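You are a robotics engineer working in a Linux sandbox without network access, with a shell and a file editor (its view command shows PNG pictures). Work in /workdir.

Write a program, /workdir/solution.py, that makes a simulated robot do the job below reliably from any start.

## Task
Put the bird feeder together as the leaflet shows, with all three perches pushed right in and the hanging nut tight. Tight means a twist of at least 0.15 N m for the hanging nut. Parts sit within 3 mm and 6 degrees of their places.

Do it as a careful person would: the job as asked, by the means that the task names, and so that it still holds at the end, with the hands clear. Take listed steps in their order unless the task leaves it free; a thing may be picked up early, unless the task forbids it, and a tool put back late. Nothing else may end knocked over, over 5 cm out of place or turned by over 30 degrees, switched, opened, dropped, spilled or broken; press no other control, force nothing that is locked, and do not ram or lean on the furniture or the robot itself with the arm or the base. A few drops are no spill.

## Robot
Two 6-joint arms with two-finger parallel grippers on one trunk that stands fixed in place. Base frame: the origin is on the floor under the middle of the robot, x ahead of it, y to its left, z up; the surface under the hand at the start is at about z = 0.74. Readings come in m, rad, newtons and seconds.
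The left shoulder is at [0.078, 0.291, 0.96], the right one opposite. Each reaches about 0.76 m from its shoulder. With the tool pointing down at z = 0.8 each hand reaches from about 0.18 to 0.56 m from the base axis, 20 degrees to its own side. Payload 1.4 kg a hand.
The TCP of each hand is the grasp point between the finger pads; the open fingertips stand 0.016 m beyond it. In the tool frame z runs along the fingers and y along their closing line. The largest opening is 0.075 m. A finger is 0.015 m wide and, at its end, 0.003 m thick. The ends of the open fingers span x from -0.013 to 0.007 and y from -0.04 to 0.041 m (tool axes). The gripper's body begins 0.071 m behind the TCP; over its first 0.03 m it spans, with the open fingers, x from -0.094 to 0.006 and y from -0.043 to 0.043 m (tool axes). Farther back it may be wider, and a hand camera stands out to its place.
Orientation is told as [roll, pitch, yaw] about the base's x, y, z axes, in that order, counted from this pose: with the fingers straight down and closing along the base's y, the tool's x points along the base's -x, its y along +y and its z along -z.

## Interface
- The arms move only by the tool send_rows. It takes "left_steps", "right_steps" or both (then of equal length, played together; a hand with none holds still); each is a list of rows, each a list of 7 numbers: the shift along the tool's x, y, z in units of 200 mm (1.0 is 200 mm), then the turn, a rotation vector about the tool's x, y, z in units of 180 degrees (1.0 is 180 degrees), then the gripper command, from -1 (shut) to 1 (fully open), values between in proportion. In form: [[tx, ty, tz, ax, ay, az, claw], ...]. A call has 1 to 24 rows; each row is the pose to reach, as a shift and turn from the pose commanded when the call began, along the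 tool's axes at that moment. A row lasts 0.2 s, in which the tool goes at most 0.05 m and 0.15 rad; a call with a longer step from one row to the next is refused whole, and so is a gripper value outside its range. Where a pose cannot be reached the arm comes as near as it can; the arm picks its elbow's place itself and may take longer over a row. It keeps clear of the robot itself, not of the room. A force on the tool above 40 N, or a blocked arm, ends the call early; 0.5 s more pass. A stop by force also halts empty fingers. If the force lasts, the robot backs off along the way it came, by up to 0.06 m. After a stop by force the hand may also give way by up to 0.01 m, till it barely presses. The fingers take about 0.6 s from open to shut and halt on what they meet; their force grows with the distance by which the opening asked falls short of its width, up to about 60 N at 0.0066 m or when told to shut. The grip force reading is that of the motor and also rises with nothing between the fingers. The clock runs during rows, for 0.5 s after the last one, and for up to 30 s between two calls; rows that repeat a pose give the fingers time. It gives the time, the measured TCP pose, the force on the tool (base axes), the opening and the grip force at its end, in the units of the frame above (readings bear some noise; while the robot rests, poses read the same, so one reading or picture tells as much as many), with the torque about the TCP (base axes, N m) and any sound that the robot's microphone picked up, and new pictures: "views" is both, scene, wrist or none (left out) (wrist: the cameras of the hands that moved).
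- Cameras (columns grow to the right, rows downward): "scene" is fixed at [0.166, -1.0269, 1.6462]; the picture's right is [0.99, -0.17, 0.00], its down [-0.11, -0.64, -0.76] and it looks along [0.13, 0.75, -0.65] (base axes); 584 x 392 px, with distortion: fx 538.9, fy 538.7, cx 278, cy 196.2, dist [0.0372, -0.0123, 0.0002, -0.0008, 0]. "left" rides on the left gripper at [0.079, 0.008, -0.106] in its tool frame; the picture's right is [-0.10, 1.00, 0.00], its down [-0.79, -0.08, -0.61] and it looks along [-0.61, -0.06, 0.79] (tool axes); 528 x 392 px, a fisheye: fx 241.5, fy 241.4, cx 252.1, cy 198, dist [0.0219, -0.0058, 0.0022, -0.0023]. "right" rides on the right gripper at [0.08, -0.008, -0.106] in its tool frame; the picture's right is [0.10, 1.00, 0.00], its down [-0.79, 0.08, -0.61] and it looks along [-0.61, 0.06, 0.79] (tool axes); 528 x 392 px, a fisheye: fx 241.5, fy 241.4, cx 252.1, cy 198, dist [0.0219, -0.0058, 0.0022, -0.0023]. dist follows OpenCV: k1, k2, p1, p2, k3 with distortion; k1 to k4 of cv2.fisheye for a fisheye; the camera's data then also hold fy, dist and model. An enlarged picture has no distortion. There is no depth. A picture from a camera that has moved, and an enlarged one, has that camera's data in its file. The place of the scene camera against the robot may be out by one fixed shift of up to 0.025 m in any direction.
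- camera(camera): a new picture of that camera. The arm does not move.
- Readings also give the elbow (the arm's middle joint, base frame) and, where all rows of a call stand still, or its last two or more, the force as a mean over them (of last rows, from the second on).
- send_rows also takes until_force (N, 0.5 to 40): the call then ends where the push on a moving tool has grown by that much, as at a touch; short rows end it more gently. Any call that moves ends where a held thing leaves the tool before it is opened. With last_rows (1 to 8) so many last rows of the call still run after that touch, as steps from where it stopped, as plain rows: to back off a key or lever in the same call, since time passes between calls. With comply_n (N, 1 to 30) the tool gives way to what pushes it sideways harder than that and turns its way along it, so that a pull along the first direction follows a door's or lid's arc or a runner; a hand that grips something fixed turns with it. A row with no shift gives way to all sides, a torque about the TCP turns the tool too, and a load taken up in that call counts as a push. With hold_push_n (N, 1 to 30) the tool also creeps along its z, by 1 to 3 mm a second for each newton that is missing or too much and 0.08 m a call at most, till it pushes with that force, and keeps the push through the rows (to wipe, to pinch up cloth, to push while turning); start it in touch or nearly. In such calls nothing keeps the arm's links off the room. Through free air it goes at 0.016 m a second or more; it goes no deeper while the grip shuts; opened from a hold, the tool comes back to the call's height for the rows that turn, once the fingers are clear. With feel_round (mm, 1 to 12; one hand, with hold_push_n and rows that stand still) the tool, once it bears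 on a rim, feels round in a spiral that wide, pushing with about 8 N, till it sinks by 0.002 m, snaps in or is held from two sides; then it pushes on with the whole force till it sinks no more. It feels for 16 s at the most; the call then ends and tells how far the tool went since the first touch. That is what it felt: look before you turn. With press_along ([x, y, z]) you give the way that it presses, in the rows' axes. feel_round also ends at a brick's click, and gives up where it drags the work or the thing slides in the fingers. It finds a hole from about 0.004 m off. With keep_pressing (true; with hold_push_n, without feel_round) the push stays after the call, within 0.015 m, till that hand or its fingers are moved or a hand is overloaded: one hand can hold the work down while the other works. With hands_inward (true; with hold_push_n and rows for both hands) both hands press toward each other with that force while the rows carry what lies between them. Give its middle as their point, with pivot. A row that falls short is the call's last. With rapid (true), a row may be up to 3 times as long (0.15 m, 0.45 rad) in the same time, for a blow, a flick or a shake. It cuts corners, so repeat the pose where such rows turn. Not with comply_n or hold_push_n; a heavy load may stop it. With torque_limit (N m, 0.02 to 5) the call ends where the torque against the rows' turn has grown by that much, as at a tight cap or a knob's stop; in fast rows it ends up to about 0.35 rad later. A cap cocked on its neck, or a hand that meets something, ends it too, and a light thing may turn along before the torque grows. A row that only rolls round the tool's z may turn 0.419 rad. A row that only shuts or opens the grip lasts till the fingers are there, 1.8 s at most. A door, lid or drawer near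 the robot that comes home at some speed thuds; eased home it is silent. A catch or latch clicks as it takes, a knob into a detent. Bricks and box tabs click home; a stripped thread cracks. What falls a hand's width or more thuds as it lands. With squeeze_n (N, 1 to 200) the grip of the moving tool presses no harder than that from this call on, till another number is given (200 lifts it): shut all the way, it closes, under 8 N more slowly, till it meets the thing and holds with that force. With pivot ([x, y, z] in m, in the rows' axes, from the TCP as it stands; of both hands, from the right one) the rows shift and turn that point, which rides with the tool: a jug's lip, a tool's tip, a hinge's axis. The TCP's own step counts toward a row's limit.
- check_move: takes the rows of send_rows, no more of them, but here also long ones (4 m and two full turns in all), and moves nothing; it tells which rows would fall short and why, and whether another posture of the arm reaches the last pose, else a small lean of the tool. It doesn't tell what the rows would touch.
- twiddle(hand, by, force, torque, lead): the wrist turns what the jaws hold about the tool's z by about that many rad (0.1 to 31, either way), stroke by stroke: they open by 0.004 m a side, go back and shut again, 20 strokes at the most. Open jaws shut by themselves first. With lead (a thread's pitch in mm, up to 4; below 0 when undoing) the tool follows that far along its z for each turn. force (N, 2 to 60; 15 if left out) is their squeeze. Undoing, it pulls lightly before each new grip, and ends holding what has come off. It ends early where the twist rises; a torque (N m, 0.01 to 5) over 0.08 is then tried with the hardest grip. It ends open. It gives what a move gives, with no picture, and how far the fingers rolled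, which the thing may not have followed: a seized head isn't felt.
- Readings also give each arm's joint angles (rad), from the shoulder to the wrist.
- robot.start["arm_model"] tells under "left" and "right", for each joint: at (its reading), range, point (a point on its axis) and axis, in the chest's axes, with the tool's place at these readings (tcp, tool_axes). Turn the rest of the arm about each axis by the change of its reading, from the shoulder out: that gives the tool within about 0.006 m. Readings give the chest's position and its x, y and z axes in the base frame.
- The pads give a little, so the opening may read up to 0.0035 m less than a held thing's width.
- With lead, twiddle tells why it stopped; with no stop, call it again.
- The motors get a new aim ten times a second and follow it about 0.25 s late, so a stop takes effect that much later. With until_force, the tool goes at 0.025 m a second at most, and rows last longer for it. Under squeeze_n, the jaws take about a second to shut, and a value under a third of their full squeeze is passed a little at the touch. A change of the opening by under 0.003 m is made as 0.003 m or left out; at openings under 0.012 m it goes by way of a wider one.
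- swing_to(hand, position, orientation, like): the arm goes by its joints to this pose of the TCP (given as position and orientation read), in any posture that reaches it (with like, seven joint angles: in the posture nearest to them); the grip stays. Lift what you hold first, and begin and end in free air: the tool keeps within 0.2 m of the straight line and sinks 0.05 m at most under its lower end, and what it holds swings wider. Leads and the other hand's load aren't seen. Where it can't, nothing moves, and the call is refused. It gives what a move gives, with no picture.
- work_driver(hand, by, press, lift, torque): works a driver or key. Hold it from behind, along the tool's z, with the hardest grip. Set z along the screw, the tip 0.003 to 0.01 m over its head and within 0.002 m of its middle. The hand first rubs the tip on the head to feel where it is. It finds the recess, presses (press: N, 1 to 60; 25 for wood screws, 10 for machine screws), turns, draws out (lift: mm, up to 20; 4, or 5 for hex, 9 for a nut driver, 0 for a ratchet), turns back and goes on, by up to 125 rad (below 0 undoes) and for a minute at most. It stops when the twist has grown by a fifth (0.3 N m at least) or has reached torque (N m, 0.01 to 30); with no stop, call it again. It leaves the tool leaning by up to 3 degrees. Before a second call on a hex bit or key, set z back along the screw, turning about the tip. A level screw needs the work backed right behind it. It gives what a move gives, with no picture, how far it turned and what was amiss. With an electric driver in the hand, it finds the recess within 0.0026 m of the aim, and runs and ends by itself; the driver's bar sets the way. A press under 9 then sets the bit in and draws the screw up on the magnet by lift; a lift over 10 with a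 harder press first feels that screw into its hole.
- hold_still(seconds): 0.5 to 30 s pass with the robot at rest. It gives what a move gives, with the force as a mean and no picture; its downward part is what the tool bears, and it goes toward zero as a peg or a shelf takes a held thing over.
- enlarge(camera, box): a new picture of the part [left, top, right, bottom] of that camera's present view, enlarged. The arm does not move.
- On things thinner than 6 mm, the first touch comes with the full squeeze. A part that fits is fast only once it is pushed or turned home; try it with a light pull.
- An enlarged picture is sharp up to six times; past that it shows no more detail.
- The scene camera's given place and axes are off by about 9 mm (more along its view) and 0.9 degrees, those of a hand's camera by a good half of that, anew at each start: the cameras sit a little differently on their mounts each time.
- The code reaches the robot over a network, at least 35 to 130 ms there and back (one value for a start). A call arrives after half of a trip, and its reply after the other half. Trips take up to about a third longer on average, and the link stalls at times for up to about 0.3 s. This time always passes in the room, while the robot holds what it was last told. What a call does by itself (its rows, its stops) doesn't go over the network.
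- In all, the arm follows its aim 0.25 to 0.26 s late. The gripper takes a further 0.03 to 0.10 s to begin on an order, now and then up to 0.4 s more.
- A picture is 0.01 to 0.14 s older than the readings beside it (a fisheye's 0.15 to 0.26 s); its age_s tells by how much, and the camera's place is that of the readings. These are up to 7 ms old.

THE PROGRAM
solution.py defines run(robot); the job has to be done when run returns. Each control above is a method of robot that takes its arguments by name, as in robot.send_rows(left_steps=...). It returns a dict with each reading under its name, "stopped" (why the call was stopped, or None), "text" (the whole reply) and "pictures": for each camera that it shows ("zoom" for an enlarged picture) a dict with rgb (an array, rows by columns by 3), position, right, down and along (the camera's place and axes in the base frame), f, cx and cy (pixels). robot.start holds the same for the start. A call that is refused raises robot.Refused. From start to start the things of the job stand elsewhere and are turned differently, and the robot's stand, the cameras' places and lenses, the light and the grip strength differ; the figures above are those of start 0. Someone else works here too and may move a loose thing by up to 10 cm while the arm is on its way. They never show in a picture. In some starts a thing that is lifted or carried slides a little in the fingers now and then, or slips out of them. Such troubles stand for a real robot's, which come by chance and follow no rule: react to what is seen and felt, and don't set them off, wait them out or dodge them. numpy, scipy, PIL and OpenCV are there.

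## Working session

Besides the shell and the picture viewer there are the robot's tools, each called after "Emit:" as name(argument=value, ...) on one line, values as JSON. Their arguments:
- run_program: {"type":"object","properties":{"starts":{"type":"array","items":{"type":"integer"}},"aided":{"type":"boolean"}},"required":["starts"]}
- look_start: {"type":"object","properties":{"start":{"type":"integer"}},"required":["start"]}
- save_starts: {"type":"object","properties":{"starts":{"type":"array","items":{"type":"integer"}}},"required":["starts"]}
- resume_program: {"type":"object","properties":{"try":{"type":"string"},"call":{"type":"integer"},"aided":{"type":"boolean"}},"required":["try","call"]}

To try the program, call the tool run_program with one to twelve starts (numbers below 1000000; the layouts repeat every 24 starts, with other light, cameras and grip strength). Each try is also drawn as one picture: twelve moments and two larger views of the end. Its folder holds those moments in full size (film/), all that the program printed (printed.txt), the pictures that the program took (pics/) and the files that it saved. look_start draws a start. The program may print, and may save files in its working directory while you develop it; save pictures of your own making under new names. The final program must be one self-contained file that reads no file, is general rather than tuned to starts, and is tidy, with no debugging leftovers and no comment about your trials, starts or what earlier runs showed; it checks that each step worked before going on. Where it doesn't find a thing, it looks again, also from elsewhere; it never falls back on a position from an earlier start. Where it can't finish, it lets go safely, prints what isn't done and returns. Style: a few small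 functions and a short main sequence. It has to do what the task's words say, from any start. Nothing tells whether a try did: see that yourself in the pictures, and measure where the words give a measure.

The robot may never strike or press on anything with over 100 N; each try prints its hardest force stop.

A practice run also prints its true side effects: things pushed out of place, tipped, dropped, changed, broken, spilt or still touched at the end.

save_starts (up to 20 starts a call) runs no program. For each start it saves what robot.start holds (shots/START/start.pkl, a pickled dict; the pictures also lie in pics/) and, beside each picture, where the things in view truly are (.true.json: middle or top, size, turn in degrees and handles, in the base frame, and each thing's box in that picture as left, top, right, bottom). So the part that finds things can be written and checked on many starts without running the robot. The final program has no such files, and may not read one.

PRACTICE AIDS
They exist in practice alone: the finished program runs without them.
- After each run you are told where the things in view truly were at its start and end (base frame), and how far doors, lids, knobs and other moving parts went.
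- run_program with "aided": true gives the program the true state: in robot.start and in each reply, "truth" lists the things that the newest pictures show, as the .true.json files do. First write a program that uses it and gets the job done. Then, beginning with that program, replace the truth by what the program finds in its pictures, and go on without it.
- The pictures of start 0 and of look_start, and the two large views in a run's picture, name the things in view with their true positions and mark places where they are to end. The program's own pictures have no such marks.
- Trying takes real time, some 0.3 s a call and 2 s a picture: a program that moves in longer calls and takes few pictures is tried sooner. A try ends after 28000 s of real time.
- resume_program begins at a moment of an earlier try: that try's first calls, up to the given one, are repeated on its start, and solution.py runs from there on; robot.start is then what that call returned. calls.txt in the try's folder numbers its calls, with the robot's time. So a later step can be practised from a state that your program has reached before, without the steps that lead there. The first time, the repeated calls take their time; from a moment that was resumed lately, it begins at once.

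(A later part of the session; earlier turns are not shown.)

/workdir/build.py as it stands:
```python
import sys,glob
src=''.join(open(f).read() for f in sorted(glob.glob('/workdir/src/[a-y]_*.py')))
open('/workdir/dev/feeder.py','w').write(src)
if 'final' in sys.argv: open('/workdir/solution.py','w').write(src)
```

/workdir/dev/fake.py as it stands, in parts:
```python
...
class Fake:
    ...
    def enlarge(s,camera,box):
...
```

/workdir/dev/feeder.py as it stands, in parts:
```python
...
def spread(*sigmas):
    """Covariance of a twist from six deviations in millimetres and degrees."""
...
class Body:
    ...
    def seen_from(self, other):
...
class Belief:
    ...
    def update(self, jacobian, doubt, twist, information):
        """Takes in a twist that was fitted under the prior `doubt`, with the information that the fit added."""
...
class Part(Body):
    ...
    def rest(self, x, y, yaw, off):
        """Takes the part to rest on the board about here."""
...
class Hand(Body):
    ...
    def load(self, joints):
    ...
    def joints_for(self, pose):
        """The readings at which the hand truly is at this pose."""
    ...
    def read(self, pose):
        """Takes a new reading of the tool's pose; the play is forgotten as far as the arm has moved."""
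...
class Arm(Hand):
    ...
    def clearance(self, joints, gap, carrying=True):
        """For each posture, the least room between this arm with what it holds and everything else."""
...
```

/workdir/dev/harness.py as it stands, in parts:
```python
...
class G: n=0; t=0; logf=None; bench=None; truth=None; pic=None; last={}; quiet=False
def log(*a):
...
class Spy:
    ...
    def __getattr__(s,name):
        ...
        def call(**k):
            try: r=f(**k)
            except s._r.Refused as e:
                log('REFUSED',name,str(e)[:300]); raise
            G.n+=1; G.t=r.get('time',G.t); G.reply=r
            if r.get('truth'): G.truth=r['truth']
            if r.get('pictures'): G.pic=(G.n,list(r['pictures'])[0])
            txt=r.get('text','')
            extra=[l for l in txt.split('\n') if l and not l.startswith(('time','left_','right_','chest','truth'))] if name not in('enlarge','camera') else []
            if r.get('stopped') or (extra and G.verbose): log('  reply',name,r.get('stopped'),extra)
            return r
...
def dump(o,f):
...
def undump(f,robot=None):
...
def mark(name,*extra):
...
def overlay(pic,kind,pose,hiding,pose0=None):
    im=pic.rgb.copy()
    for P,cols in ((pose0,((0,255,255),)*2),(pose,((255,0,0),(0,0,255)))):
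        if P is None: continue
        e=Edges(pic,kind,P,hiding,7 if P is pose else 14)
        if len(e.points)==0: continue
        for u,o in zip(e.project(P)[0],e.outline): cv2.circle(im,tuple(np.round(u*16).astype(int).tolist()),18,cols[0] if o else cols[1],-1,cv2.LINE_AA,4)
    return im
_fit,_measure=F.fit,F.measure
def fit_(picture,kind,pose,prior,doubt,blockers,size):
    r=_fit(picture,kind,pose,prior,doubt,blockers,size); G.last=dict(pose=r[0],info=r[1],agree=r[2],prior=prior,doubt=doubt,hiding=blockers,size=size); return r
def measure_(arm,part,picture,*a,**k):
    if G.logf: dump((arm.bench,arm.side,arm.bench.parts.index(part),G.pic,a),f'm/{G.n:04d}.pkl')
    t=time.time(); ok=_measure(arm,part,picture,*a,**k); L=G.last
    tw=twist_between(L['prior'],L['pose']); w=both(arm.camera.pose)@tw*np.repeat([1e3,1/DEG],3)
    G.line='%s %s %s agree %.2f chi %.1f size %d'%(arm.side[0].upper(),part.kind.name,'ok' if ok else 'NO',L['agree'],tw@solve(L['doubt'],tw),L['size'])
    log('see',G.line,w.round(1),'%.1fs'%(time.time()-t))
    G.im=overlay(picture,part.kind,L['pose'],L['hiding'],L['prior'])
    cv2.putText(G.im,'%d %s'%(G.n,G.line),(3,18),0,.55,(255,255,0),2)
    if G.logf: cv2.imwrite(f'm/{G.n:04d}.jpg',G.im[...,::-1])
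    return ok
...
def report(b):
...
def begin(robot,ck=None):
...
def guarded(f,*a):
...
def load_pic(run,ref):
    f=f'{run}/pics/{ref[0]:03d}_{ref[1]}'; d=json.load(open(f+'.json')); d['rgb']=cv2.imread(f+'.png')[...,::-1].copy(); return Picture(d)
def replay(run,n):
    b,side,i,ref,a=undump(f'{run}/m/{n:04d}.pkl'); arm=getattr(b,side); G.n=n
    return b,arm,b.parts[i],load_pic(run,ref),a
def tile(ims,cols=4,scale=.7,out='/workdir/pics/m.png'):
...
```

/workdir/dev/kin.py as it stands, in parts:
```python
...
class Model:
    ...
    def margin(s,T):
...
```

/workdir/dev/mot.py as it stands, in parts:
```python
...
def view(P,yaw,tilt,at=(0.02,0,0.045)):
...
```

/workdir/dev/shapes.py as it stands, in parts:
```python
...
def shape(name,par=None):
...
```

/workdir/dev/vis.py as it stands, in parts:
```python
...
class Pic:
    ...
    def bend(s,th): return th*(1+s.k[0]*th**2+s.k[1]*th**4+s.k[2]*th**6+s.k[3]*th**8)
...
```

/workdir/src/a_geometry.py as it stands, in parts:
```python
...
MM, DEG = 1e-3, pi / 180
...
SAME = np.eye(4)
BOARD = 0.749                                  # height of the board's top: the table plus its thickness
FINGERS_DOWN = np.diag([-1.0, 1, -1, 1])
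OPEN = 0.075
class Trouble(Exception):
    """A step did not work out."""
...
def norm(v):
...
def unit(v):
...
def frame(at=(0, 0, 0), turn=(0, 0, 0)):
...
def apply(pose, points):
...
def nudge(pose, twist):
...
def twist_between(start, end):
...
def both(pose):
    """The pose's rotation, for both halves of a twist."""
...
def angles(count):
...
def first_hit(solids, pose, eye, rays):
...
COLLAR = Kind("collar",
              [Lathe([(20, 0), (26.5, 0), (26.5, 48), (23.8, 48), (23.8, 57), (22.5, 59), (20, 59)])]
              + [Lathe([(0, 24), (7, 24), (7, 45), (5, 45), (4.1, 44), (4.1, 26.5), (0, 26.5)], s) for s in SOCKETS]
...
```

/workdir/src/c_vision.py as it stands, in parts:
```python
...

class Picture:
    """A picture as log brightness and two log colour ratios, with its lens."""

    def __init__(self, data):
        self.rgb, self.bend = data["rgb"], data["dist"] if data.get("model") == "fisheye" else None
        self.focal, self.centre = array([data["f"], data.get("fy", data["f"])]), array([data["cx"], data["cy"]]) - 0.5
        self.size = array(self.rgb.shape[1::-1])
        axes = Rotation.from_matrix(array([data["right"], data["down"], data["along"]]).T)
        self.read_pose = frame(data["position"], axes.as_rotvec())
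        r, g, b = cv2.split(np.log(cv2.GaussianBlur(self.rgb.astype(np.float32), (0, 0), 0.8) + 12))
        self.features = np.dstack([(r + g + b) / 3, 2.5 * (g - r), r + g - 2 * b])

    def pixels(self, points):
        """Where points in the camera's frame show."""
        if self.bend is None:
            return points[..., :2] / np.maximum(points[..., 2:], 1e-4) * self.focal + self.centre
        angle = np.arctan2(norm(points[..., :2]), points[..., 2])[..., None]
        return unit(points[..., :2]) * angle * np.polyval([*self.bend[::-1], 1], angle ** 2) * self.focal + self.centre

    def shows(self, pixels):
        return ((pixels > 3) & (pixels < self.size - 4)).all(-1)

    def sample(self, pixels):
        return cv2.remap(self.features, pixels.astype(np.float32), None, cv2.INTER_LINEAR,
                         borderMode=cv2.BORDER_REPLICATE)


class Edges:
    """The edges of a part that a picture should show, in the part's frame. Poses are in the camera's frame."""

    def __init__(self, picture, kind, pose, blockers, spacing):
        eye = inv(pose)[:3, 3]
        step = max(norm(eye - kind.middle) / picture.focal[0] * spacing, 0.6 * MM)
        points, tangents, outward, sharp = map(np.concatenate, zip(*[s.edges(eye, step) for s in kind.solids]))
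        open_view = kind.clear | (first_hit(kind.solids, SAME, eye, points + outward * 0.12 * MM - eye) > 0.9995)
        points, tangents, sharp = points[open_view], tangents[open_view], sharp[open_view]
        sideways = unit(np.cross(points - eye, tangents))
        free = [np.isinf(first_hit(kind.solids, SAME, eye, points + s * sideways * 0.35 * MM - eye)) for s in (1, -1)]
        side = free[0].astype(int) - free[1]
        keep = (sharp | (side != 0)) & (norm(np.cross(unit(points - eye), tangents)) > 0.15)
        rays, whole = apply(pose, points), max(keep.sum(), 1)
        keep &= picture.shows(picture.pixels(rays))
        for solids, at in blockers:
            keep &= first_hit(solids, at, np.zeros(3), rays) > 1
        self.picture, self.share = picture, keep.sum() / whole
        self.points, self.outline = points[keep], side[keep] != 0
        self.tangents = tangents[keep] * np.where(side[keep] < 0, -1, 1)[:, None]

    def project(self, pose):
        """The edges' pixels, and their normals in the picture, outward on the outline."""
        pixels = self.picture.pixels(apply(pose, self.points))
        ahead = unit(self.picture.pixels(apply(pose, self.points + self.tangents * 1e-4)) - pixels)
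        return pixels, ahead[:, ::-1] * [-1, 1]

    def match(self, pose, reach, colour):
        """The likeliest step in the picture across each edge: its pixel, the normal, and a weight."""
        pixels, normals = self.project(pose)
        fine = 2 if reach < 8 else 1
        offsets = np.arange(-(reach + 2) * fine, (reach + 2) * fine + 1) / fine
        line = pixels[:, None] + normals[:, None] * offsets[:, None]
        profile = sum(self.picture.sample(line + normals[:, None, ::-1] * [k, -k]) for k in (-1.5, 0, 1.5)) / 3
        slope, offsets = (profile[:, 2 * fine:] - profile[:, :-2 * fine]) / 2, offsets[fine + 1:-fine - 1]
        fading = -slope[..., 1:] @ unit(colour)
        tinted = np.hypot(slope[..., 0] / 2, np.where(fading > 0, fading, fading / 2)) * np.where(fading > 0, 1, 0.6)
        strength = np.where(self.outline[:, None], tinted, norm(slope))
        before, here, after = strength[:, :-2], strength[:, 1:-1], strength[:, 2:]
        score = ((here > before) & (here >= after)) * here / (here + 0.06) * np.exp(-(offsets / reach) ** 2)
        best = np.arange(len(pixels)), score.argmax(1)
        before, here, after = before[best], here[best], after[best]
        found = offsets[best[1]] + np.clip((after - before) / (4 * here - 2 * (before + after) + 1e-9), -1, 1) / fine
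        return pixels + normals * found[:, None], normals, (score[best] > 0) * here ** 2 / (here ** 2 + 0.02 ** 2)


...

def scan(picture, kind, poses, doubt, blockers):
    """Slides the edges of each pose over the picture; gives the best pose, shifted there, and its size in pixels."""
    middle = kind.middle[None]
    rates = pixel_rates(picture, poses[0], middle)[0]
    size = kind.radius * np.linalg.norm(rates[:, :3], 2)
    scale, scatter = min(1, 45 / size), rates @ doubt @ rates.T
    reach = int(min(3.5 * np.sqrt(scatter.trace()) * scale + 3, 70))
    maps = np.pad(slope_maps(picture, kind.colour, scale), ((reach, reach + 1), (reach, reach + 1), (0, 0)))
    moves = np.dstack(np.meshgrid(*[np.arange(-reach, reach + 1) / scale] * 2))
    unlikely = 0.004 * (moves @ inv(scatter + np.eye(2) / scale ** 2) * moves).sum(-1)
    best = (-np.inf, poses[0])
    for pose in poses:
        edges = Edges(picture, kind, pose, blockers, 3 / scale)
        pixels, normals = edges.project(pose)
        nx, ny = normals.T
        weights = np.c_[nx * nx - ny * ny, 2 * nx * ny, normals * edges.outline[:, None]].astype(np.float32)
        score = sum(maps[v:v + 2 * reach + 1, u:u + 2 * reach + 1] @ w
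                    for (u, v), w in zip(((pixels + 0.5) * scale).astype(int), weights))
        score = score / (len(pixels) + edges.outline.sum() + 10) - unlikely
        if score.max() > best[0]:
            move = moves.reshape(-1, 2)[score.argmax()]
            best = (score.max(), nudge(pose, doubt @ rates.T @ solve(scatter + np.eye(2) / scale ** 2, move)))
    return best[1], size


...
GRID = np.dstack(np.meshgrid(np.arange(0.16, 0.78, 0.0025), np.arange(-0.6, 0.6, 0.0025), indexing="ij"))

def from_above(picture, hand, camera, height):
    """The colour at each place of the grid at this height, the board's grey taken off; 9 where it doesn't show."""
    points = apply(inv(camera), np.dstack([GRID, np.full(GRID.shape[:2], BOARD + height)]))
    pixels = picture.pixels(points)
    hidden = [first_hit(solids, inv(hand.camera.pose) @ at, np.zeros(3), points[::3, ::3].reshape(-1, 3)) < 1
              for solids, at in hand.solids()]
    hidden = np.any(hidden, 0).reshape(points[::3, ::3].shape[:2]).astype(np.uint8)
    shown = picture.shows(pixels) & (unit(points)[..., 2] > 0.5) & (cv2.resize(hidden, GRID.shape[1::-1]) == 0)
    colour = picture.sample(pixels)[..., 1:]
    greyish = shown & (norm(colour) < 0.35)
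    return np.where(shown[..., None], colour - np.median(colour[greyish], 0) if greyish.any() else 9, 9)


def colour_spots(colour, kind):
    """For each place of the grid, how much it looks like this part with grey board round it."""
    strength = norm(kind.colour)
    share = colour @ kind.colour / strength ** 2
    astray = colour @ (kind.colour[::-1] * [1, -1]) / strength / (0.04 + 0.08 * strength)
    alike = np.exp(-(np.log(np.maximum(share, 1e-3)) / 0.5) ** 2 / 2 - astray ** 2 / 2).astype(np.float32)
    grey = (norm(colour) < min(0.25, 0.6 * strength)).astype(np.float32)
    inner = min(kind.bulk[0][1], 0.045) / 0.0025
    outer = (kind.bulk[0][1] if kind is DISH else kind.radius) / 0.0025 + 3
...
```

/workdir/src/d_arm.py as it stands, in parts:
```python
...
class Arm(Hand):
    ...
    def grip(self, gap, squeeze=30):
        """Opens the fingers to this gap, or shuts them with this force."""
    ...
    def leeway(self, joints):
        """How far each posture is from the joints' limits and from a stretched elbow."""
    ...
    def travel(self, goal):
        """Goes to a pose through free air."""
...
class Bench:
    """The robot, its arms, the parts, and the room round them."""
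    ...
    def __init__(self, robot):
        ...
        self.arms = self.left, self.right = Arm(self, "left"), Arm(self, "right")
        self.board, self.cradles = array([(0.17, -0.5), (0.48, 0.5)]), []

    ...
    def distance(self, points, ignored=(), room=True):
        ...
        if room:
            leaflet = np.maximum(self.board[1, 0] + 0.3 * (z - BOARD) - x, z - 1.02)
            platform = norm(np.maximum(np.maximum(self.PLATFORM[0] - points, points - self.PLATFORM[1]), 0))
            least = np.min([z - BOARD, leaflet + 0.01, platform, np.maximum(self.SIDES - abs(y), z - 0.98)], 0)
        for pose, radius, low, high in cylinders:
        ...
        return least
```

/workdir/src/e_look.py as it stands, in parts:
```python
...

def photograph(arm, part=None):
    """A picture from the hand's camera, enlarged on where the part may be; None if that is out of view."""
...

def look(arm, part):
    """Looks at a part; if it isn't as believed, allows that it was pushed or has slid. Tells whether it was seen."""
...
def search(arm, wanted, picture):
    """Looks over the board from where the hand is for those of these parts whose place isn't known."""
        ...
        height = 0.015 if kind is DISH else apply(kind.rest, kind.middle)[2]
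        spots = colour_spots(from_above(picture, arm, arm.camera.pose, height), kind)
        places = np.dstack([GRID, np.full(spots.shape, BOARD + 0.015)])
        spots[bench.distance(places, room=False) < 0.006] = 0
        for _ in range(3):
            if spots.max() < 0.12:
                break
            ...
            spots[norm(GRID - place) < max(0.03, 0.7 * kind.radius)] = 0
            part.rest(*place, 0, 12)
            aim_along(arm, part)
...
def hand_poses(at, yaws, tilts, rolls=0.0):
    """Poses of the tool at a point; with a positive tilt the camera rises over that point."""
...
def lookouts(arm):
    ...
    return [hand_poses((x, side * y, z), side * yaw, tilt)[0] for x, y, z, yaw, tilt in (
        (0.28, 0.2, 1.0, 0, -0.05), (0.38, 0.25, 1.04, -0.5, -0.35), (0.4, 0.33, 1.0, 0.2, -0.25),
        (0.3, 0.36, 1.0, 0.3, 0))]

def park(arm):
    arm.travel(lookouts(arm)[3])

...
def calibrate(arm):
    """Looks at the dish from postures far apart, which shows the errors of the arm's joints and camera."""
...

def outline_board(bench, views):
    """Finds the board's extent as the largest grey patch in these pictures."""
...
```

View /workdir/pics/m.png

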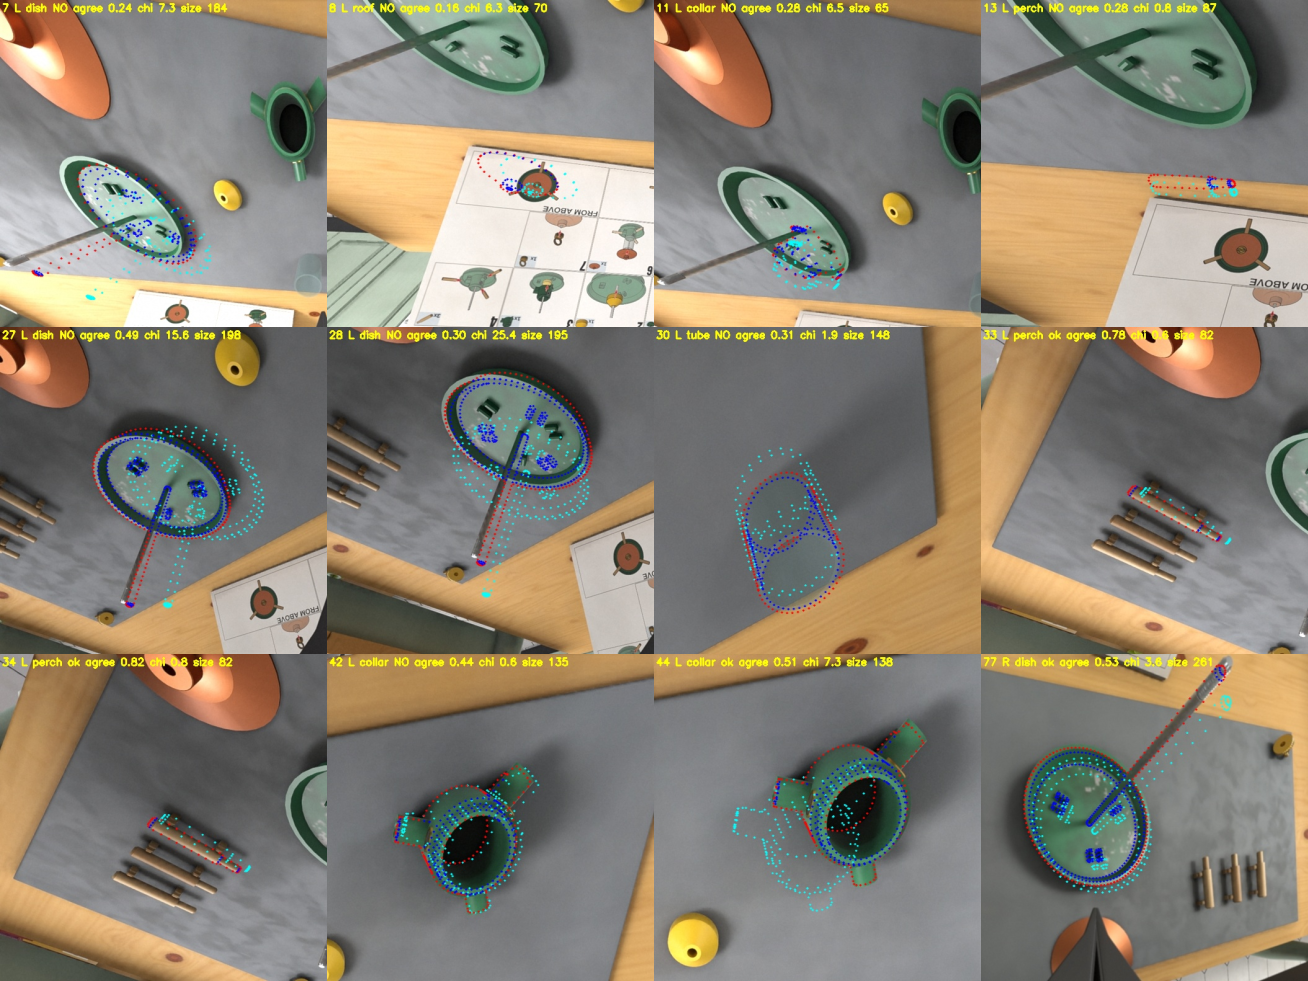

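```bash
cd /workdir/src && python3 - <<'E'
s=open('c_vision.py').read()
i,j=s.index('class Picture:'),s.index('class Edges:')
s=s[:i]+'''class Picture:
    """A picture with its lens, and the camera's pose as the robot reads it."""

    def __init__(self, data):
        self.rgb, self.bend = data["rgb"], data["dist"] if data.get("model") == "fisheye" else None
        self.focal, self.centre = array([data["f"], data.get("fy", data["f"])]), array([data["cx"], data["cy"]]) - 0.5
        self.size = array(self.rgb.shape[1::-1])
        axes = Rotation.from_matrix(array([data["right"], data["down"], data["along"]]).T)
        self.read_pose = frame(data["position"], axes.as_rotvec())

    def pixels(self, points):
        """Where points in the camera's frame show."""
        if self.bend is None:
            return points[..., :2] / np.maximum(points[..., 2:], 1e-4) * self.focal + self.centre
        angle = np.arctan2(norm(points[..., :2]), points[..., 2])[..., None]
        return unit(points[..., :2]) * angle * np.polyval([*self.bend[::-1], 1], angle ** 2) * self.focal + self.centre

    def shows(self, points):
        pixels = self.pixels(points)
        return ((pixels > 3) & (pixels < self.size - 4)).all(-1) & (unit(points)[..., 2] > 0.45)


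def sample(image, pixels):
    return cv2.remap(image, pixels.astype(np.float32), None, cv2.INTER_LINEAR, borderMode=cv2.BORDER_REPLICATE)


def features(rgb):
    """Log brightness and two log colour ratios."""
    r, g, b = cv2.split(np.log(cv2.GaussianBlur(rgb.astype(np.float32), (0, 0), 0.8) + 12))
    return np.dstack([(r + g + b) / 3, 2.5 * (g - r), r + g - 2 * b])


class Crop:
    """The surroundings of a part in a picture, as a camera turned toward the part would see them."""

    def __init__(self, picture, kind, pose, margin):
        sight = apply(pose, kind.middle)
        self.turn = Rotation.align_vectors(Z, unit(sight))[0].as_matrix()
        reach = min(kind.radius / norm(sight), 0.9)
        native = picture.focal[0] / unit(sight)[2]
        self.focal = min(native, (80 if kind.clear else 200) / reach)
        self.size, self.half = reach * self.focal, int(min((reach + margin / norm(sight)) * self.focal, 320))
        rows, columns = np.mgrid[-self.half:self.half + 1, -self.half:self.half + 1] / self.focal
        smooth = cv2.GaussianBlur(picture.rgb.astype(np.float32), (0, 0), 0.4 * native / self.focal - 0.2)
        self.rgb = sample(smooth, picture.pixels(np.dstack([columns, rows, 1 + 0 * rows]) @ self.turn))
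        self.picture, self.features = picture, features(self.rgb)

    def pixels(self, points):
        points = points @ self.turn.T
        return points[..., :2] / np.maximum(points[..., 2:], 1e-4) * self.focal + self.half

    def shows(self, points):
        return self.picture.shows(points) & (abs(self.pixels(points) - self.half) < self.half - 2).all(-1)

    def rates(self, pose, points):
        """How the pixels of a part's points move with each twist of the part."""
        points = apply(pose, points)
        rates = np.stack([self.pixels(points + axis * 1e-6) - self.pixels(points) for axis in (X, Y, Z)], -1) / 1e-6
        return np.concatenate([rates, np.cross((points - pose[:3, 3])[:, None], rates)], -1)

    def slopes(self, colour, scale):
        """Per pixel of the shrunk crop: the direction of any edge, and the way in which this colour fades."""
        small = cv2.resize(self.features, None, fx=scale, fy=scale, interpolation=cv2.INTER_AREA)
        gx, gy = (cv2.Sobel(small, -1, *order, scale=1 / 8) for order in ((1, 0), (0, 1)))
        floor = 0.01 + 0.025 * norm(colour)
        power = (gx ** 2 + gy ** 2).sum(-1) + floor ** 2
        cx, cy = gx[..., 1:] @ unit(colour), gy[..., 1:] @ unit(colour)
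        fade = np.sqrt(cx ** 2 + cy ** 2 + (2 * floor) ** 2)
        maps = [(gx ** 2 - gy ** 2).sum(-1) / power, 2 * (gx * gy).sum(-1) / power, -cx / fade, -cy / fade]
        return cv2.GaussianBlur(np.dstack(maps).astype(np.float32), (0, 0), 0.8)


'''+'''class Edges:
    """The edges of a part that a crop should show, in the part's frame. Poses are in the camera's frame."""

    def __init__(self, crop, kind, pose, blockers, spacing):
        eye = inv(pose)[:3, 3]
        step = max(norm(eye - kind.middle) / crop.focal * spacing, 0.6 * MM)
        points, tangents, outward, sharp = map(np.concatenate, zip(*[s.edges(eye, step) for s in kind.solids]))
        open_view = kind.clear | (first_hit(kind.solids, SAME, eye, points + outward * 0.12 * MM - eye) > 0.9995)
        points, tangents, sharp = points[open_view], tangents[open_view], sharp[open_view]
        sideways = unit(np.cross(points - eye, tangents))
        free = [np.isinf(first_hit(kind.solids, SAME, eye, points + s * sideways * 0.35 * MM - eye)) for s in (1, -1)]
        side = free[0].astype(int) - free[1]
        keep = (sharp | (side != 0)) & (norm(np.cross(unit(points - eye), tangents)) > 0.15)
        rays, whole = apply(pose, points), max(keep.sum(), 1)
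        keep &= crop.shows(rays)
        for solids, at in blockers:
            keep &= first_hit(solids, at, np.zeros(3), rays) > 1
        self.crop, self.enough = crop, keep.sum() > max(15, 0.12 * whole)
        self.points, self.outline = points[keep], side[keep] != 0
        self.tangents = tangents[keep] * np.where(side[keep] < 0, -1, 1)[:, None]

    def project(self, pose):
        """The edges' pixels, and their normals in the crop, outward on the outline."""
        pixels = self.crop.pixels(apply(pose, self.points))
        ahead = unit(self.crop.pixels(apply(pose, self.points + self.tangents * 1e-4)) - pixels)
        return pixels, ahead[:, ::-1] * [-1, 1]

    def template(self, pose):
        """The edges' pixels, and the weights with which a crop's slopes there add up to a score."""
        pixels, normals = self.project(pose)
        nx, ny = normals.T
        weights = np.c_[nx * nx - ny * ny, 2 * nx * ny, normals * self.outline[:, None]]
        return pixels, (weights / (len(pixels) + self.outline.sum() + 10)).astype(np.float32)

    def match(self, pose, reach, colour):
        """The likeliest step in the crop across each edge: its pixel, the normal, and a weight."""
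        pixels, normals = self.project(pose)
        offsets = np.arange(-reach - 2, reach + 2.1, 0.5)
        line = pixels[:, None] + normals[:, None] * offsets[:, None]
        profile = sum(sample(self.crop.features, line + normals[:, None, ::-1] * [k, -k]) for k in (-1.5, 0, 1.5)) / 3
        slope, offsets = (profile[:, 4:] - profile[:, :-4]) / 2, offsets[3:-3]
        fading = -slope[..., 1:] @ unit(colour)
        tinted = np.hypot(slope[..., 0] / 2, np.where(fading > 0, fading, fading / 2)) * np.where(fading > 0, 1, 0.6)
        strength = np.where(self.outline[:, None], tinted, norm(slope))
        before, here, after = strength[:, :-2], strength[:, 1:-1], strength[:, 2:]
        score = ((here > before) & (here >= after)) * here / (here + 0.06) * np.exp(-(offsets / reach) ** 2)
        best = np.arange(len(pixels)), score.argmax(1)
        before, here, after = before[best], here[best], after[best]
        found = offsets[best[1]] + np.clip((after - before) / (4 * here - 2 * (before + after) + 1e-9), -1, 1) / 2
        faint = min(0.02, 0.05 * norm(colour))
        return pixels + normals * found[:, None], normals, (score[best] > 0) * here ** 2 / (here ** 2 + faint ** 2)


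def scan(crop, kind, poses, doubt, blockers):
    """Slides the edges of each pose over the crop; gives the index of the best, it shifted, and the doubt left."""
    rates, scale = crop.rates(poses[0], kind.middle[None])[0], min(1, 45 / crop.size)
    scatter = rates @ doubt @ rates.T + np.eye(2) * (2 / scale) ** 2
    gain = doubt @ rates.T @ inv(scatter)
    reach = int(min(3 * np.sqrt(scatter.trace()) * scale, 70))
    maps = np.pad(crop.slopes(kind.colour, scale), ((reach, reach + 1), (reach, reach + 1), (0, 0)))
    moves = np.dstack(np.meshgrid(*[np.arange(-reach, reach + 1) / scale] * 2))
    scores = np.tile(-0.004 * (moves @ inv(scatter) * moves).sum(-1), (len(poses), 1, 1))
    for pose, score in zip(poses, scores):
        for pixel, weights in zip(*Edges(crop, kind, pose, blockers, 3 / scale).template(pose)):
            u, v = ((pixel + 0.5) * scale).astype(int)
            score += maps[v:v + 2 * reach + 1, u:u + 2 * reach + 1] @ weights
    best, v, u = np.unravel_index(scores.argmax(), scores.shape)
    return best, nudge(poses[best], gain @ moves[v, u]), doubt - gain @ rates @ doubt


def sift(crop, kind, pose, doubt, blockers):
    """Tries many poses round this one, keeps to the best of them, and narrows down."""
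    dice = np.random.default_rng(0)
    for size in (40, 70, 120):
        scale = min(1, size / crop.size)
        maps, edges = crop.slopes(kind.colour, scale), Edges(crop, kind, pose, blockers, 3 / scale)
        for _ in range(3 * edges.enough):
            twists = dice.multivariate_normal(np.zeros(6), doubt, 250, check_valid="ignore", method="eigh")
            pixels = crop.pixels(apply(nudge(pose, twists), edges.points))
            scores = (sample(maps, (pixels + 0.5) * scale - 0.5) * edges.template(pose)[1]).sum((1, 2))
            elite = twists[np.argsort(-scores)[:20]]
            pose, doubt = nudge(pose, elite.mean(0)), np.cov(elite.T) + 0.2 * doubt
    return pose


def fit(crop, kind, pose, prior, doubt, blockers):
    """Pulls a pose onto the crop's edges; gives it, the information gained, and the share of edges that agree."""
    trust = inv(doubt)
    for reach in (5, 4, 3, 2):
        edges = Edges(crop, kind, pose, blockers, 5)
        if not edges.enough:
            return pose, 0 * trust, 0.0
        found, normals, weights = edges.match(pose, reach, kind.colour)
        for width in np.maximum(reach * array([0.4, 0.25, 0.2, 0.2]), 0.5):
            misses = ((crop.pixels(apply(pose, edges.points)) - found) * normals).sum(1)
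            rates = (crop.rates(pose, edges.points) * normals[..., None]).sum(1)
            pull = rates.T * 0.1 * weights / (width ** 2 + misses ** 2)
            pose = nudge(pose, -solve(pull @ rates + trust, pull @ misses + trust @ twist_between(prior, pose)))
    return pose, pull @ rates, np.average((abs(misses) < 1.2) * weights, weights=0.3 + edges.outline)


'''+s[s.index('GRID ='):]
i,j=s.index('def from_above'),s.index('def colour_spots')
s=s[:i]+'''def from_above(picture, camera, height, blockers):
    """The colour at each place of the grid at this height, the board's grey taken off; 9 where it doesn't show."""
    points = apply(inv(camera), np.dstack([GRID, np.full(GRID.shape[:2], BOARD + height)]))
    coarse = points[1::3, 1::3]
    hidden = np.any([first_hit(*blocker, np.zeros(3), coarse.reshape(-1, 3)) < 2 for blocker in blockers], 0)
    hidden = cv2.dilate(hidden.reshape(coarse.shape[:2]).astype(np.uint8), np.ones((2, 2)))
    shown = picture.shows(points) & (cv2.resize(hidden, GRID.shape[1::-1]) == 0)
    colour = sample(features(picture.rgb), picture.pixels(points))[..., 1:]
    greyish = shown & (norm(colour) < 0.35) & (abs(GRID - (0.42, 0)) < (0.16, 0.4)).all(-1)
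    return np.where(shown[..., None], colour - (np.median(colour[greyish], 0) if greyish.any() else 0), 9)


'''+s[j:]
s=s.replace("grey = (norm(colour) < min(0.25, 0.6 * strength)).astype(np.float32)","grey = ((norm(colour) < min(0.25, 0.6 * strength)) + 0.5 * (colour[..., 0] == 9)).astype(np.float32)")
open('c_vision.py','w').write(s)

s=open('e_look.py').read()
i,j=s.index('def photograph'),s.index('def look(')
s=s[:i]+'''def leeway(arm, part):
    """How far from its believed place a part may show to this camera."""
    jacobian = part.seen_from(arm.camera)[:3]
    return 0.006 + 2.5 * np.sqrt(np.linalg.eigvalsh(jacobian @ arm.belief.cov @ jacobian.T).max())


def photograph(arm, part=None):
    """A picture from the hand's camera, enlarged on where the part may be; None if that is out of view."""
    if part is None:
        data = arm.bench.robot.camera(camera=arm.side)["pictures"][arm.side]
    else:
        points = apply(inv(arm.camera.pose) @ part.pose, part.kind.skin)
        usable = arm.lens.shows(points) & (unit(points)[:, 2] > 0.55)
        if usable.mean() < 0.4:
            return None
        pixels = arm.lens.pixels(points[usable])
        border = (leeway(arm, part) / norm(points[usable]) * arm.lens.focal[0])[:, None]
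        low, high = (pixels - border).min(0), (pixels + border).max(0)
        half = np.clip((high - low).max() / 2, 44, 150)
        middle = np.clip((low + high) / 2, half, arm.lens.size - half - 1)
        corners = np.r_[middle - half, middle + half].astype(int).tolist()
        data = arm.bench.robot.enlarge(camera=arm.side, box=corners)["pictures"]["zoom"]
    picture = Picture(data)
    arm.read(picture.read_pose @ inv(arm.mount))
    return picture


def blockers(arm, part=None):
    """The solids that may hide the part from this camera, with their poses in the camera's frame."""
    found = [solid for hand in arm.bench.arms for solid in hand.solids()]
    eye = arm.camera.pose[:3, 3]
    for other in arm.bench.parts:
        if other.known and other is not part and not other.kind.clear:
            if part is None or norm(np.cross(other.middle - eye, unit(part.middle - eye))) < (
                    other.kind.radius + 1.5 * part.kind.radius):
                found.append((other.kind.solids, other.pose))
    return [(solids, inv(arm.camera.pose) @ pose) for solids, pose in found]


def measure(arm, part, picture, yaws=(0,)):
    """Finds the part in the picture near where it is believed, at one of these turns, and updates the belief."""
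    camera, kind, hiding = arm.camera.pose, part.kind, blockers(arm, part)
    crop = Crop(picture, kind, inv(camera) @ part.pose, leeway(arm, part))

    def expected():
        rows, sight = both(camera).T @ part.seen_from(arm.camera), (inv(camera) @ part.pose)[:3, 3]
        noise = np.diag(np.repeat([0.12 * MM, 0.15 * MM / kind.radius], 3) ** 2)
        noise[:3, :3] += np.outer(sight, sight) * 0.004 ** 2
        return rows, rows @ arm.belief.cov @ rows.T + noise

    if len(yaws) > 1:
        turns = frame(part.middle, np.multiply.outer(yaws, Z)) @ frame(-part.middle) @ part.pose
        part.local = turns[scan(crop, kind, inv(camera) @ turns, expected()[1], hiding)[0]]
    prior, (jacobian, doubt) = inv(camera) @ part.pose, expected()
    _, pose, left_open = scan(crop, kind, prior[None], doubt, hiding)
    pose, information, agreement = fit(crop, kind, sift(crop, kind, pose, left_open, hiding), prior, doubt, hiding)
    twist = twist_between(prior, pose)
    seen = agreement > 0.55 and twist @ solve(doubt, twist) < 40
    if seen:
        arm.belief.update(jacobian, doubt, twist, information)
    return seen


'''+s[j:]
s=s.replace("from_above(picture, arm, arm.camera.pose, height), kind)","from_above(picture, arm.camera.pose, height, blockers(arm)), kind)")
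s=s.replace("part.rest(*place, 0, 12)","part.rest(*place, 0, 4 + 0.12 * kind.radius / MM)")
s=s.replace("        for _ in range(3):\n            if spots.max() < 0.12:","        spots[(abs(GRID - bench.board.mean(0)) > np.ptp(bench.board, axis=0) / 2 + 0.03).any(-1)] = 0\n        for _ in range(2):\n            if spots.max() < 0.12:")
s=s[:s.index('def outline_board')]+'''def outline_board(bench, greys):
    """Puts the board where these maps from above are grey, with other colours round it."""
    size = (BOARD_SIZE / 0.0025).astype(int)
    kernel = np.pad(np.ones(size), 12, constant_values=-2)
    score = cv2.filter2D(np.sign(np.sum(greys, 0)).astype(np.float32), -1, kernel, borderType=cv2.BORDER_CONSTANT)
    bench.board = GRID.reshape(-1, 2)[score.argmax()] + np.outer((-0.5, 0.5), BOARD_SIZE)


def sweep(bench, wanted):
    """Searches for these parts from one lookout after another."""
    for arm, pose in [(arm, pose) for arm in bench.arms for pose in lookouts(arm)]:
        if not all(part.known for part in wanted):
            park(arm.other)
            arm.travel(pose)
            search(arm, wanted, photograph(arm))
    for part in wanted:
        if not part.known:
            raise Trouble("cannot find the " + part.kind.name)


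def survey(bench):
    """Learns the errors of both arms, and finds the board and all parts."""
    for arm in bench.arms:
        arm.grip(0)
        park(arm)
    sweep(bench, [bench.dish])
    greys = []
    for arm in bench.arms:
        park(arm.other)
        calibrate(arm)
        for pose in lookouts(arm)[:2]:
            arm.travel(pose)
            colour = from_above(photograph(arm), arm.camera.pose, 0, blockers(arm))
            greys.append(np.where(norm(colour) < 0.25, 1.5, -1.0 * (colour[..., 0] < 9)))
    outline_board(bench, greys)
    bench.floor = BOARD
    sweep(bench, bench.parts)
'''
s=s.replace('''        (0.28, 0.2, 1.0, 0, -0.05), (0.38, 0.25, 1.04, -0.5, -0.35), (0.4, 0.33, 1.0, 0.2, -0.25),
        (0.3, 0.36, 1.0, 0.3, 0))]''','''        (0.38, 0.22, 1.04, -0.4, -0.35), (0.3, 0.33, 1.0, 0, -0.05), (0.45, 0.33, 1.0, 0, -0.3),
        (0.3, 0.12, 1.0, -0.5, -0.05))]''').replace("    arm.travel(lookouts(arm)[3])","    home = lookouts(arm)[1]\n    if norm(twist_between(arm.pose, home)[:3]) > 0.04:\n        arm.travel(home)")
s=s.replace("def leeway(arm, part)","def margin(arm, part)").replace("leeway(arm, part)","margin(arm, part)")
open('e_look.py','w').write(s)

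s=open('d_arm.py').read()
s=s.replace("self.board, self.cradles = array([(0.17, -0.5), (0.48, 0.5)]), []","self.board, self.cradles = array([(0.17, -0.5), (0.7, 0.5)]), []\n        self.floor = BOARD + 0.09                          # until the parts are found, all stay above the tallest")
s=s.replace("np.min([z - BOARD, leaflet","np.min([z - self.floor, leaflet")
s=s.replace("leaflet = np.maximum(self.board[1, 0] + 0.3","leaflet = np.maximum((self.board[1, 0] if self.floor == BOARD else 0.5) + 0.3")
open('d_arm.py','w').write(s)
s=open('a_geometry.py').read()
s=s.replace("FINGERS_DOWN =","BOARD_SIZE = array([0.34, 0.84])\nFINGERS_DOWN =")
open('a_geometry.py','w').write(s)

s=open('../dev/harness.py').read()
s=s.replace("im=pic.rgb.copy()","im=np.clip(pic.rgb,0,255).astype(np.uint8); k=528/len(im); im=cv2.resize(im,(528,528),interpolation=cv2.INTER_CUBIC)").replace("np.round(u*16)","np.round(((u+.5)*k-.5)*16)").replace("7 if P is pose else 14","(7 if P is pose else 14)/k")
s=s.replace("blockers,size):","blockers):").replace("blockers,size); G.last=dict(","blockers); G.last=dict(crop=picture,").replace("size=size)","size=picture.size)").replace("overlay(picture,part.kind","overlay(L['crop'],part.kind")
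s=s.replace("G.pic=(G.n,list(r['pictures'])[0])","G.pic={k:v for k,v in list(r['pictures'].values())[0].items() if k!='rgb'}")
s=s.replace("""    f=f'{run}/pics/{ref[0]:03d}_{ref[1]}'; d=json.load(open(f+'.json')); d['rgb']=cv2.imread(f+'.png')[...,::-1].copy(); return Picture(d)""","""    for f in sorted(glob.glob(run+'/pics/*.json')):
        d=json.load(open(f))
        if 'f' in d and all(np.allclose(d[k],ref[k]) for k in ('f','cx','cy','position','age_s')): break
    else: raise KeyError
    d['rgb']=cv2.imread(f[:-4]+'png')[...,::-1].copy(); return Picture(d)""")
s=s.replace("'chest','truth'))","'chest','truth')) and 'joints allow' not in l")
open('../dev/harness.py','w').write(s)
E
cd ..; python3 build.py; cat > /tmp/t.py <<'E'
import sys; sys.path.insert(0,'/workdir/dev')
from fake import *
ims=[]
for run,ns in (('runs/008_start8',(7,27,28,77,30,42)),('runs/008_start13',(65,66))):
  fs=sorted(glob.glob(run+'/pics/*.json'))[3:]
  calls=[int(l.split()[0]) for l in open(run+'/calls.txt') if l.split()[-1] in('camera','enlarge')]
  for n in ns:
    b,side,i,ref,a=undump(f'{run}/m/{n:04d}.pkl'); f=fs[calls.index(n)]; d=json.load(open(f)); d['rgb']=cv2.imread(f[:-4]+'png')[...,::-1].copy(); G.n=n
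    F.measure(getattr(b,side),b.parts[i],Picture(d),*a); ims.append(G.im)
tile(ims,4,.62)
G.quiet=True;f=Fake(8); b=G.bench=Bench(Spy(f)); guarded(survey,b)
E
python3 /tmp/t.py
```

```text
   7    0.0 see L dish ok agree 0.80 chi 16.2 size 113 [-33.7 -33.    1.8   0.9  -2.7   0.3] 1.0s
  27    0.0 see L dish ok agree 0.87 chi 25.3 size 177 [-16.5 -45.1 -10.3   1.1   0.2 -10.6] 0.9s
  28    0.0 see L dish ok agree 0.79 chi 34.3 size 171 [-35.   34.3 -12.    1.1   0.3   0.3] 1.0s
  77    0.0 see R dish ok agree 0.87 chi 7.1 size 200 [ 7.4  6.9  8.1 -0.7 -0.2  0.3] 0.6s
  30    0.0 see L tube ok agree 0.86 chi 15.4 size 80 [ 20.1  -1.8 -11.1  -0.4   0.8   0.6] 0.3s
  42    0.0 see L collar NO agree 0.44 chi 1.4 size 114 [-0.7 -4.2  2.3  0.   0.   2.9] 1.3s
  65    0.0 see L dish ok agree 0.97 chi 6.2 size 200 [ 5.6 -5.9 10.5 -0.5 -1.1  0.2] 0.5s
  66    0.0 see L dish ok agree 0.97 chi 5.2 size 200 [ 5.6 -5.8 10.5 -0.5 -1.1  0.5] 0.7s
```

```bash
cd /workdir; cat > /tmp/t.py <<'E'
import sys; sys.path.insert(0,'/workdir/dev')
from fake import *
ims=[]
for nm in ('collar1','collar2'):
    p,r=pickle.load(open(f'runs/005_start8/{nm}.pkl','rb')); pic=Picture(p); C=pic.read_pose
    P=inv(C)@frame((.288-.011,.284,BOARD),Z*13*DEG); D=both(C).T@spread(12,12,8,3,3,5)@both(C)
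    crop=Crop(pic,COLLAR,P,.02); _,T,D2=scan(crop,COLLAR,P[None],D,[]); T=sift(crop,COLLAR,T,D2,[]); T,I,ag=F.fit(crop,COLLAR,T,P,D,[]); print(ag)
    crop=Crop(pic,COLLAR,T,-.003); im=cv2.resize(np.clip(crop.rgb*1.3,0,255).astype(np.uint8),(760,760),interpolation=cv2.INTER_CUBIC); k=760/len(crop.rgb)
    e=Edges(crop,COLLAR,T,[],5)
    for u,o in zip(e.project(T)[0],e.outline): cv2.circle(im,tuple(np.round(((u+.5)*k-.5)*16).astype(int).tolist()),18,(255,0,0) if o else (0,0,255),-1,cv2.LINE_AA,4)
    ims.append(im)
tile(ims,2,1)
E
python3 /tmp/t.py
```

```text
0.3500655530257275
0.536925988503182
```

View /workdir/pics/m.png

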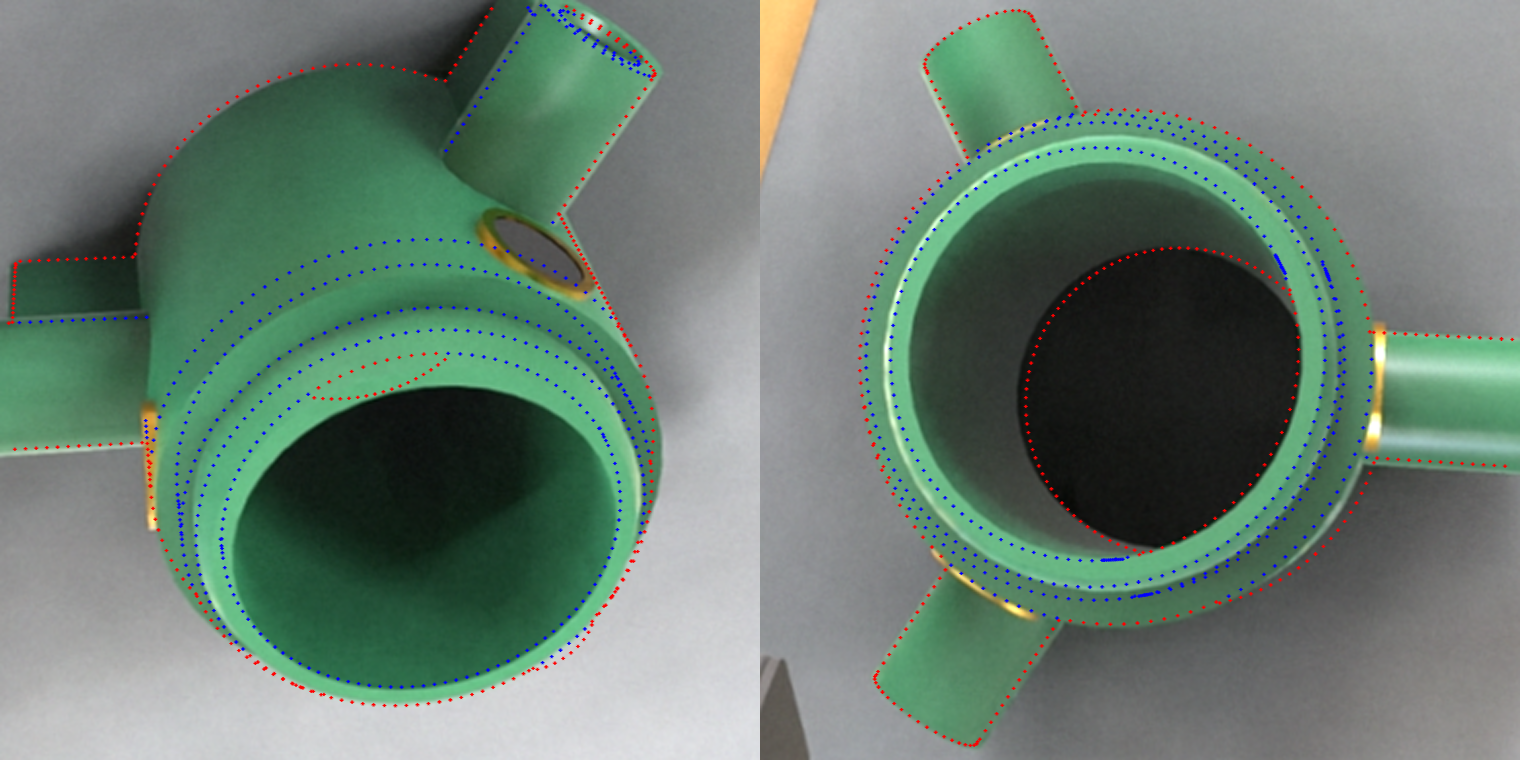

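```bash
cd /workdir; python3 - <<'E'
s=open('src/a_geometry.py').read()
s=s.replace("[(20, 0), (26.5, 0), (26.5, 48), (23.8, 48), (23.8, 57), (22.5, 59), (20, 59)]","[(21.5, 0), (26.5, 0), (26.5, 50), (22.5, 50), (22.5, 57.5), (21.3, 59), (18.5, 59), (18.5, 50), (21.5, 48)]")
open('src/a_geometry.py','w').write(s)
s=open('src/e_look.py').read()
s=s.replace("agreement > 0.55","agreement > AGREE")
s=s.replace("def margin(arm","AGREE = 0.55\n\n\ndef margin(arm")
open('src/e_look.py','w').write(s)
E
python3 build.py
cat > solution.py <<'E'
import sys; sys.path.insert(0,'/workdir/dev')
from harness import *
F.AGREE=.42
def collect(b):
    for part in (b.collar,b.cone,b.tube,b.roof,b.perches[0],b.nut):
        arm=b.left if part.middle[1]>0 else b.right
        park(arm.other); dirs=[]
        for k in range(5):
            aimed=frame(-arm.mount[:3,3]-(.19 if part.kind.radius>.04 else .17)*unit(array([-.25,0,1])))
            P=hand_poses(part.middle,angles(18),np.arange(-1.1,.61,.1),(-.9,-.6,-.3,0,.3,.6,.9))@aimed
            J=arm.joints_for(P); ok=np.flatnonzero(arm.leeway(J)>.1); ok=ok[arm.clearance(J[ok],arm.gap)>.02]; P,J=P[ok],J[ok]
            d=unit((P@arm.mount)[:,:3,3]-part.middle)
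            sc=d[:,2] if not dirs else cdist(d,dirs).min(1)
            i=(sc-.08*norm(J-arm.joints)).argmax(); dirs.append(d[i])
            try: arm.travel(P[i])
            except Trouble as e: log(e); continue
            pic=photograph(arm,part)
            if pic: pickle.dump((pic,arm.camera.pose,part.pose),open(f'v_{part.kind.name}_{k}.pkl','wb')); measure(arm,part,pic)
def run(robot):
    b=begin(robot); guarded(survey,b); report(b); mark('survey'); guarded(collect,b); report(b)
E
sed -i 's/measure(arm,part,pic)/F.measure(arm,part,pic)/' solution.py
```

```text
(no output)
```

Emit:
run_program(starts=[8])

```text
start 8: the program ran to its end; ended at 133 s after 64 calls; force stops 0; side effects: bf dish is still touched; picture: runs/009_start8/film.png
truly, at the start (base frame, m): feeder dish middle [0.407, -0.002, 0.84], turned -90.0 degrees; seed cone middle [0.361, 0.169, 0.762], turned 133.0 degrees; port collar middle [0.288, 0.284, 0.778], turned 103.0 degrees; perch middle [0.319, -0.173, 0.763], turned -90.0 degrees; perch middle [0.32, -0.233, 0.763], turned -90.0 degrees; perch middle [0.32, -0.293, 0.763], turned -90.0 degrees; seed tube middle [0.474, 0.31, 0.791], turned 110.0 degrees; feeder roof middle [0.245, 0.015, 0.765], turned -120.0 degrees; hanging nut middle [0.525, -0.381, 0.758], turned 7.0 degrees; bird feeder parts board middle [0.387, -0.002, 0.751], turned -90.0 degrees
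truly, at the end (base frame, m): feeder dish middle [0.39, -0.036, 0.855], turned -99.0 degrees; seed cone middle [0.361, 0.169, 0.762], turned 133.0 degrees; port collar middle [0.288, 0.284, 0.778], turned 103.0 degrees; perch middle [0.319, -0.173, 0.763], turned -90.0 degrees; perch middle [0.32, -0.233, 0.763], turned -90.0 degrees; perch middle [0.32, -0.293, 0.763], turned -90.0 degrees; seed tube middle [0.474, 0.31, 0.791], turned 110.0 degrees; feeder roof middle [0.245, 0.015, 0.765], turned -120.0 degrees; hanging nut middle [0.525, -0.381, 0.758], turned 7.0 degrees; bird feeder parts board middle [0.387, -0.002, 0.751], turned -90.0 degrees; bird feeder leaflet middle [0.709, 0.048, 0.873], turned -95.0 degrees; sponge middle [0.535, -0.655, 0.896]; coffee bean beaker middle [0.39, -0.75, 0.92], turned 90.0 degrees
[first:first + 22], **options):
                  ~~~~~~~~~^^^^^^^^^^^^^^^^^^^^^^^^^^^^^^^^^^^
  File "/workdir/dev/feeder.py", line 709, in send
    reply = self.bench.note(self.bench.robot.send_rows(**{self.side + "_steps": rows.tolist()}, **options))
                            ~~~~~~~~~~~~~~~~~~~~~~~~~~^^^^^^^^^^^^^^^^^^^^^^^^^^^^^^^^^^^^^^^^^^^^^^^^^^^^
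  File "/workdir/dev/harness.py", line 19, in call
    try: r=f(**k)
           ~^^^^^
           ~~~~~~~~~~~~^^
Refused: row 1 steps farther than a row can; nothing moved
```

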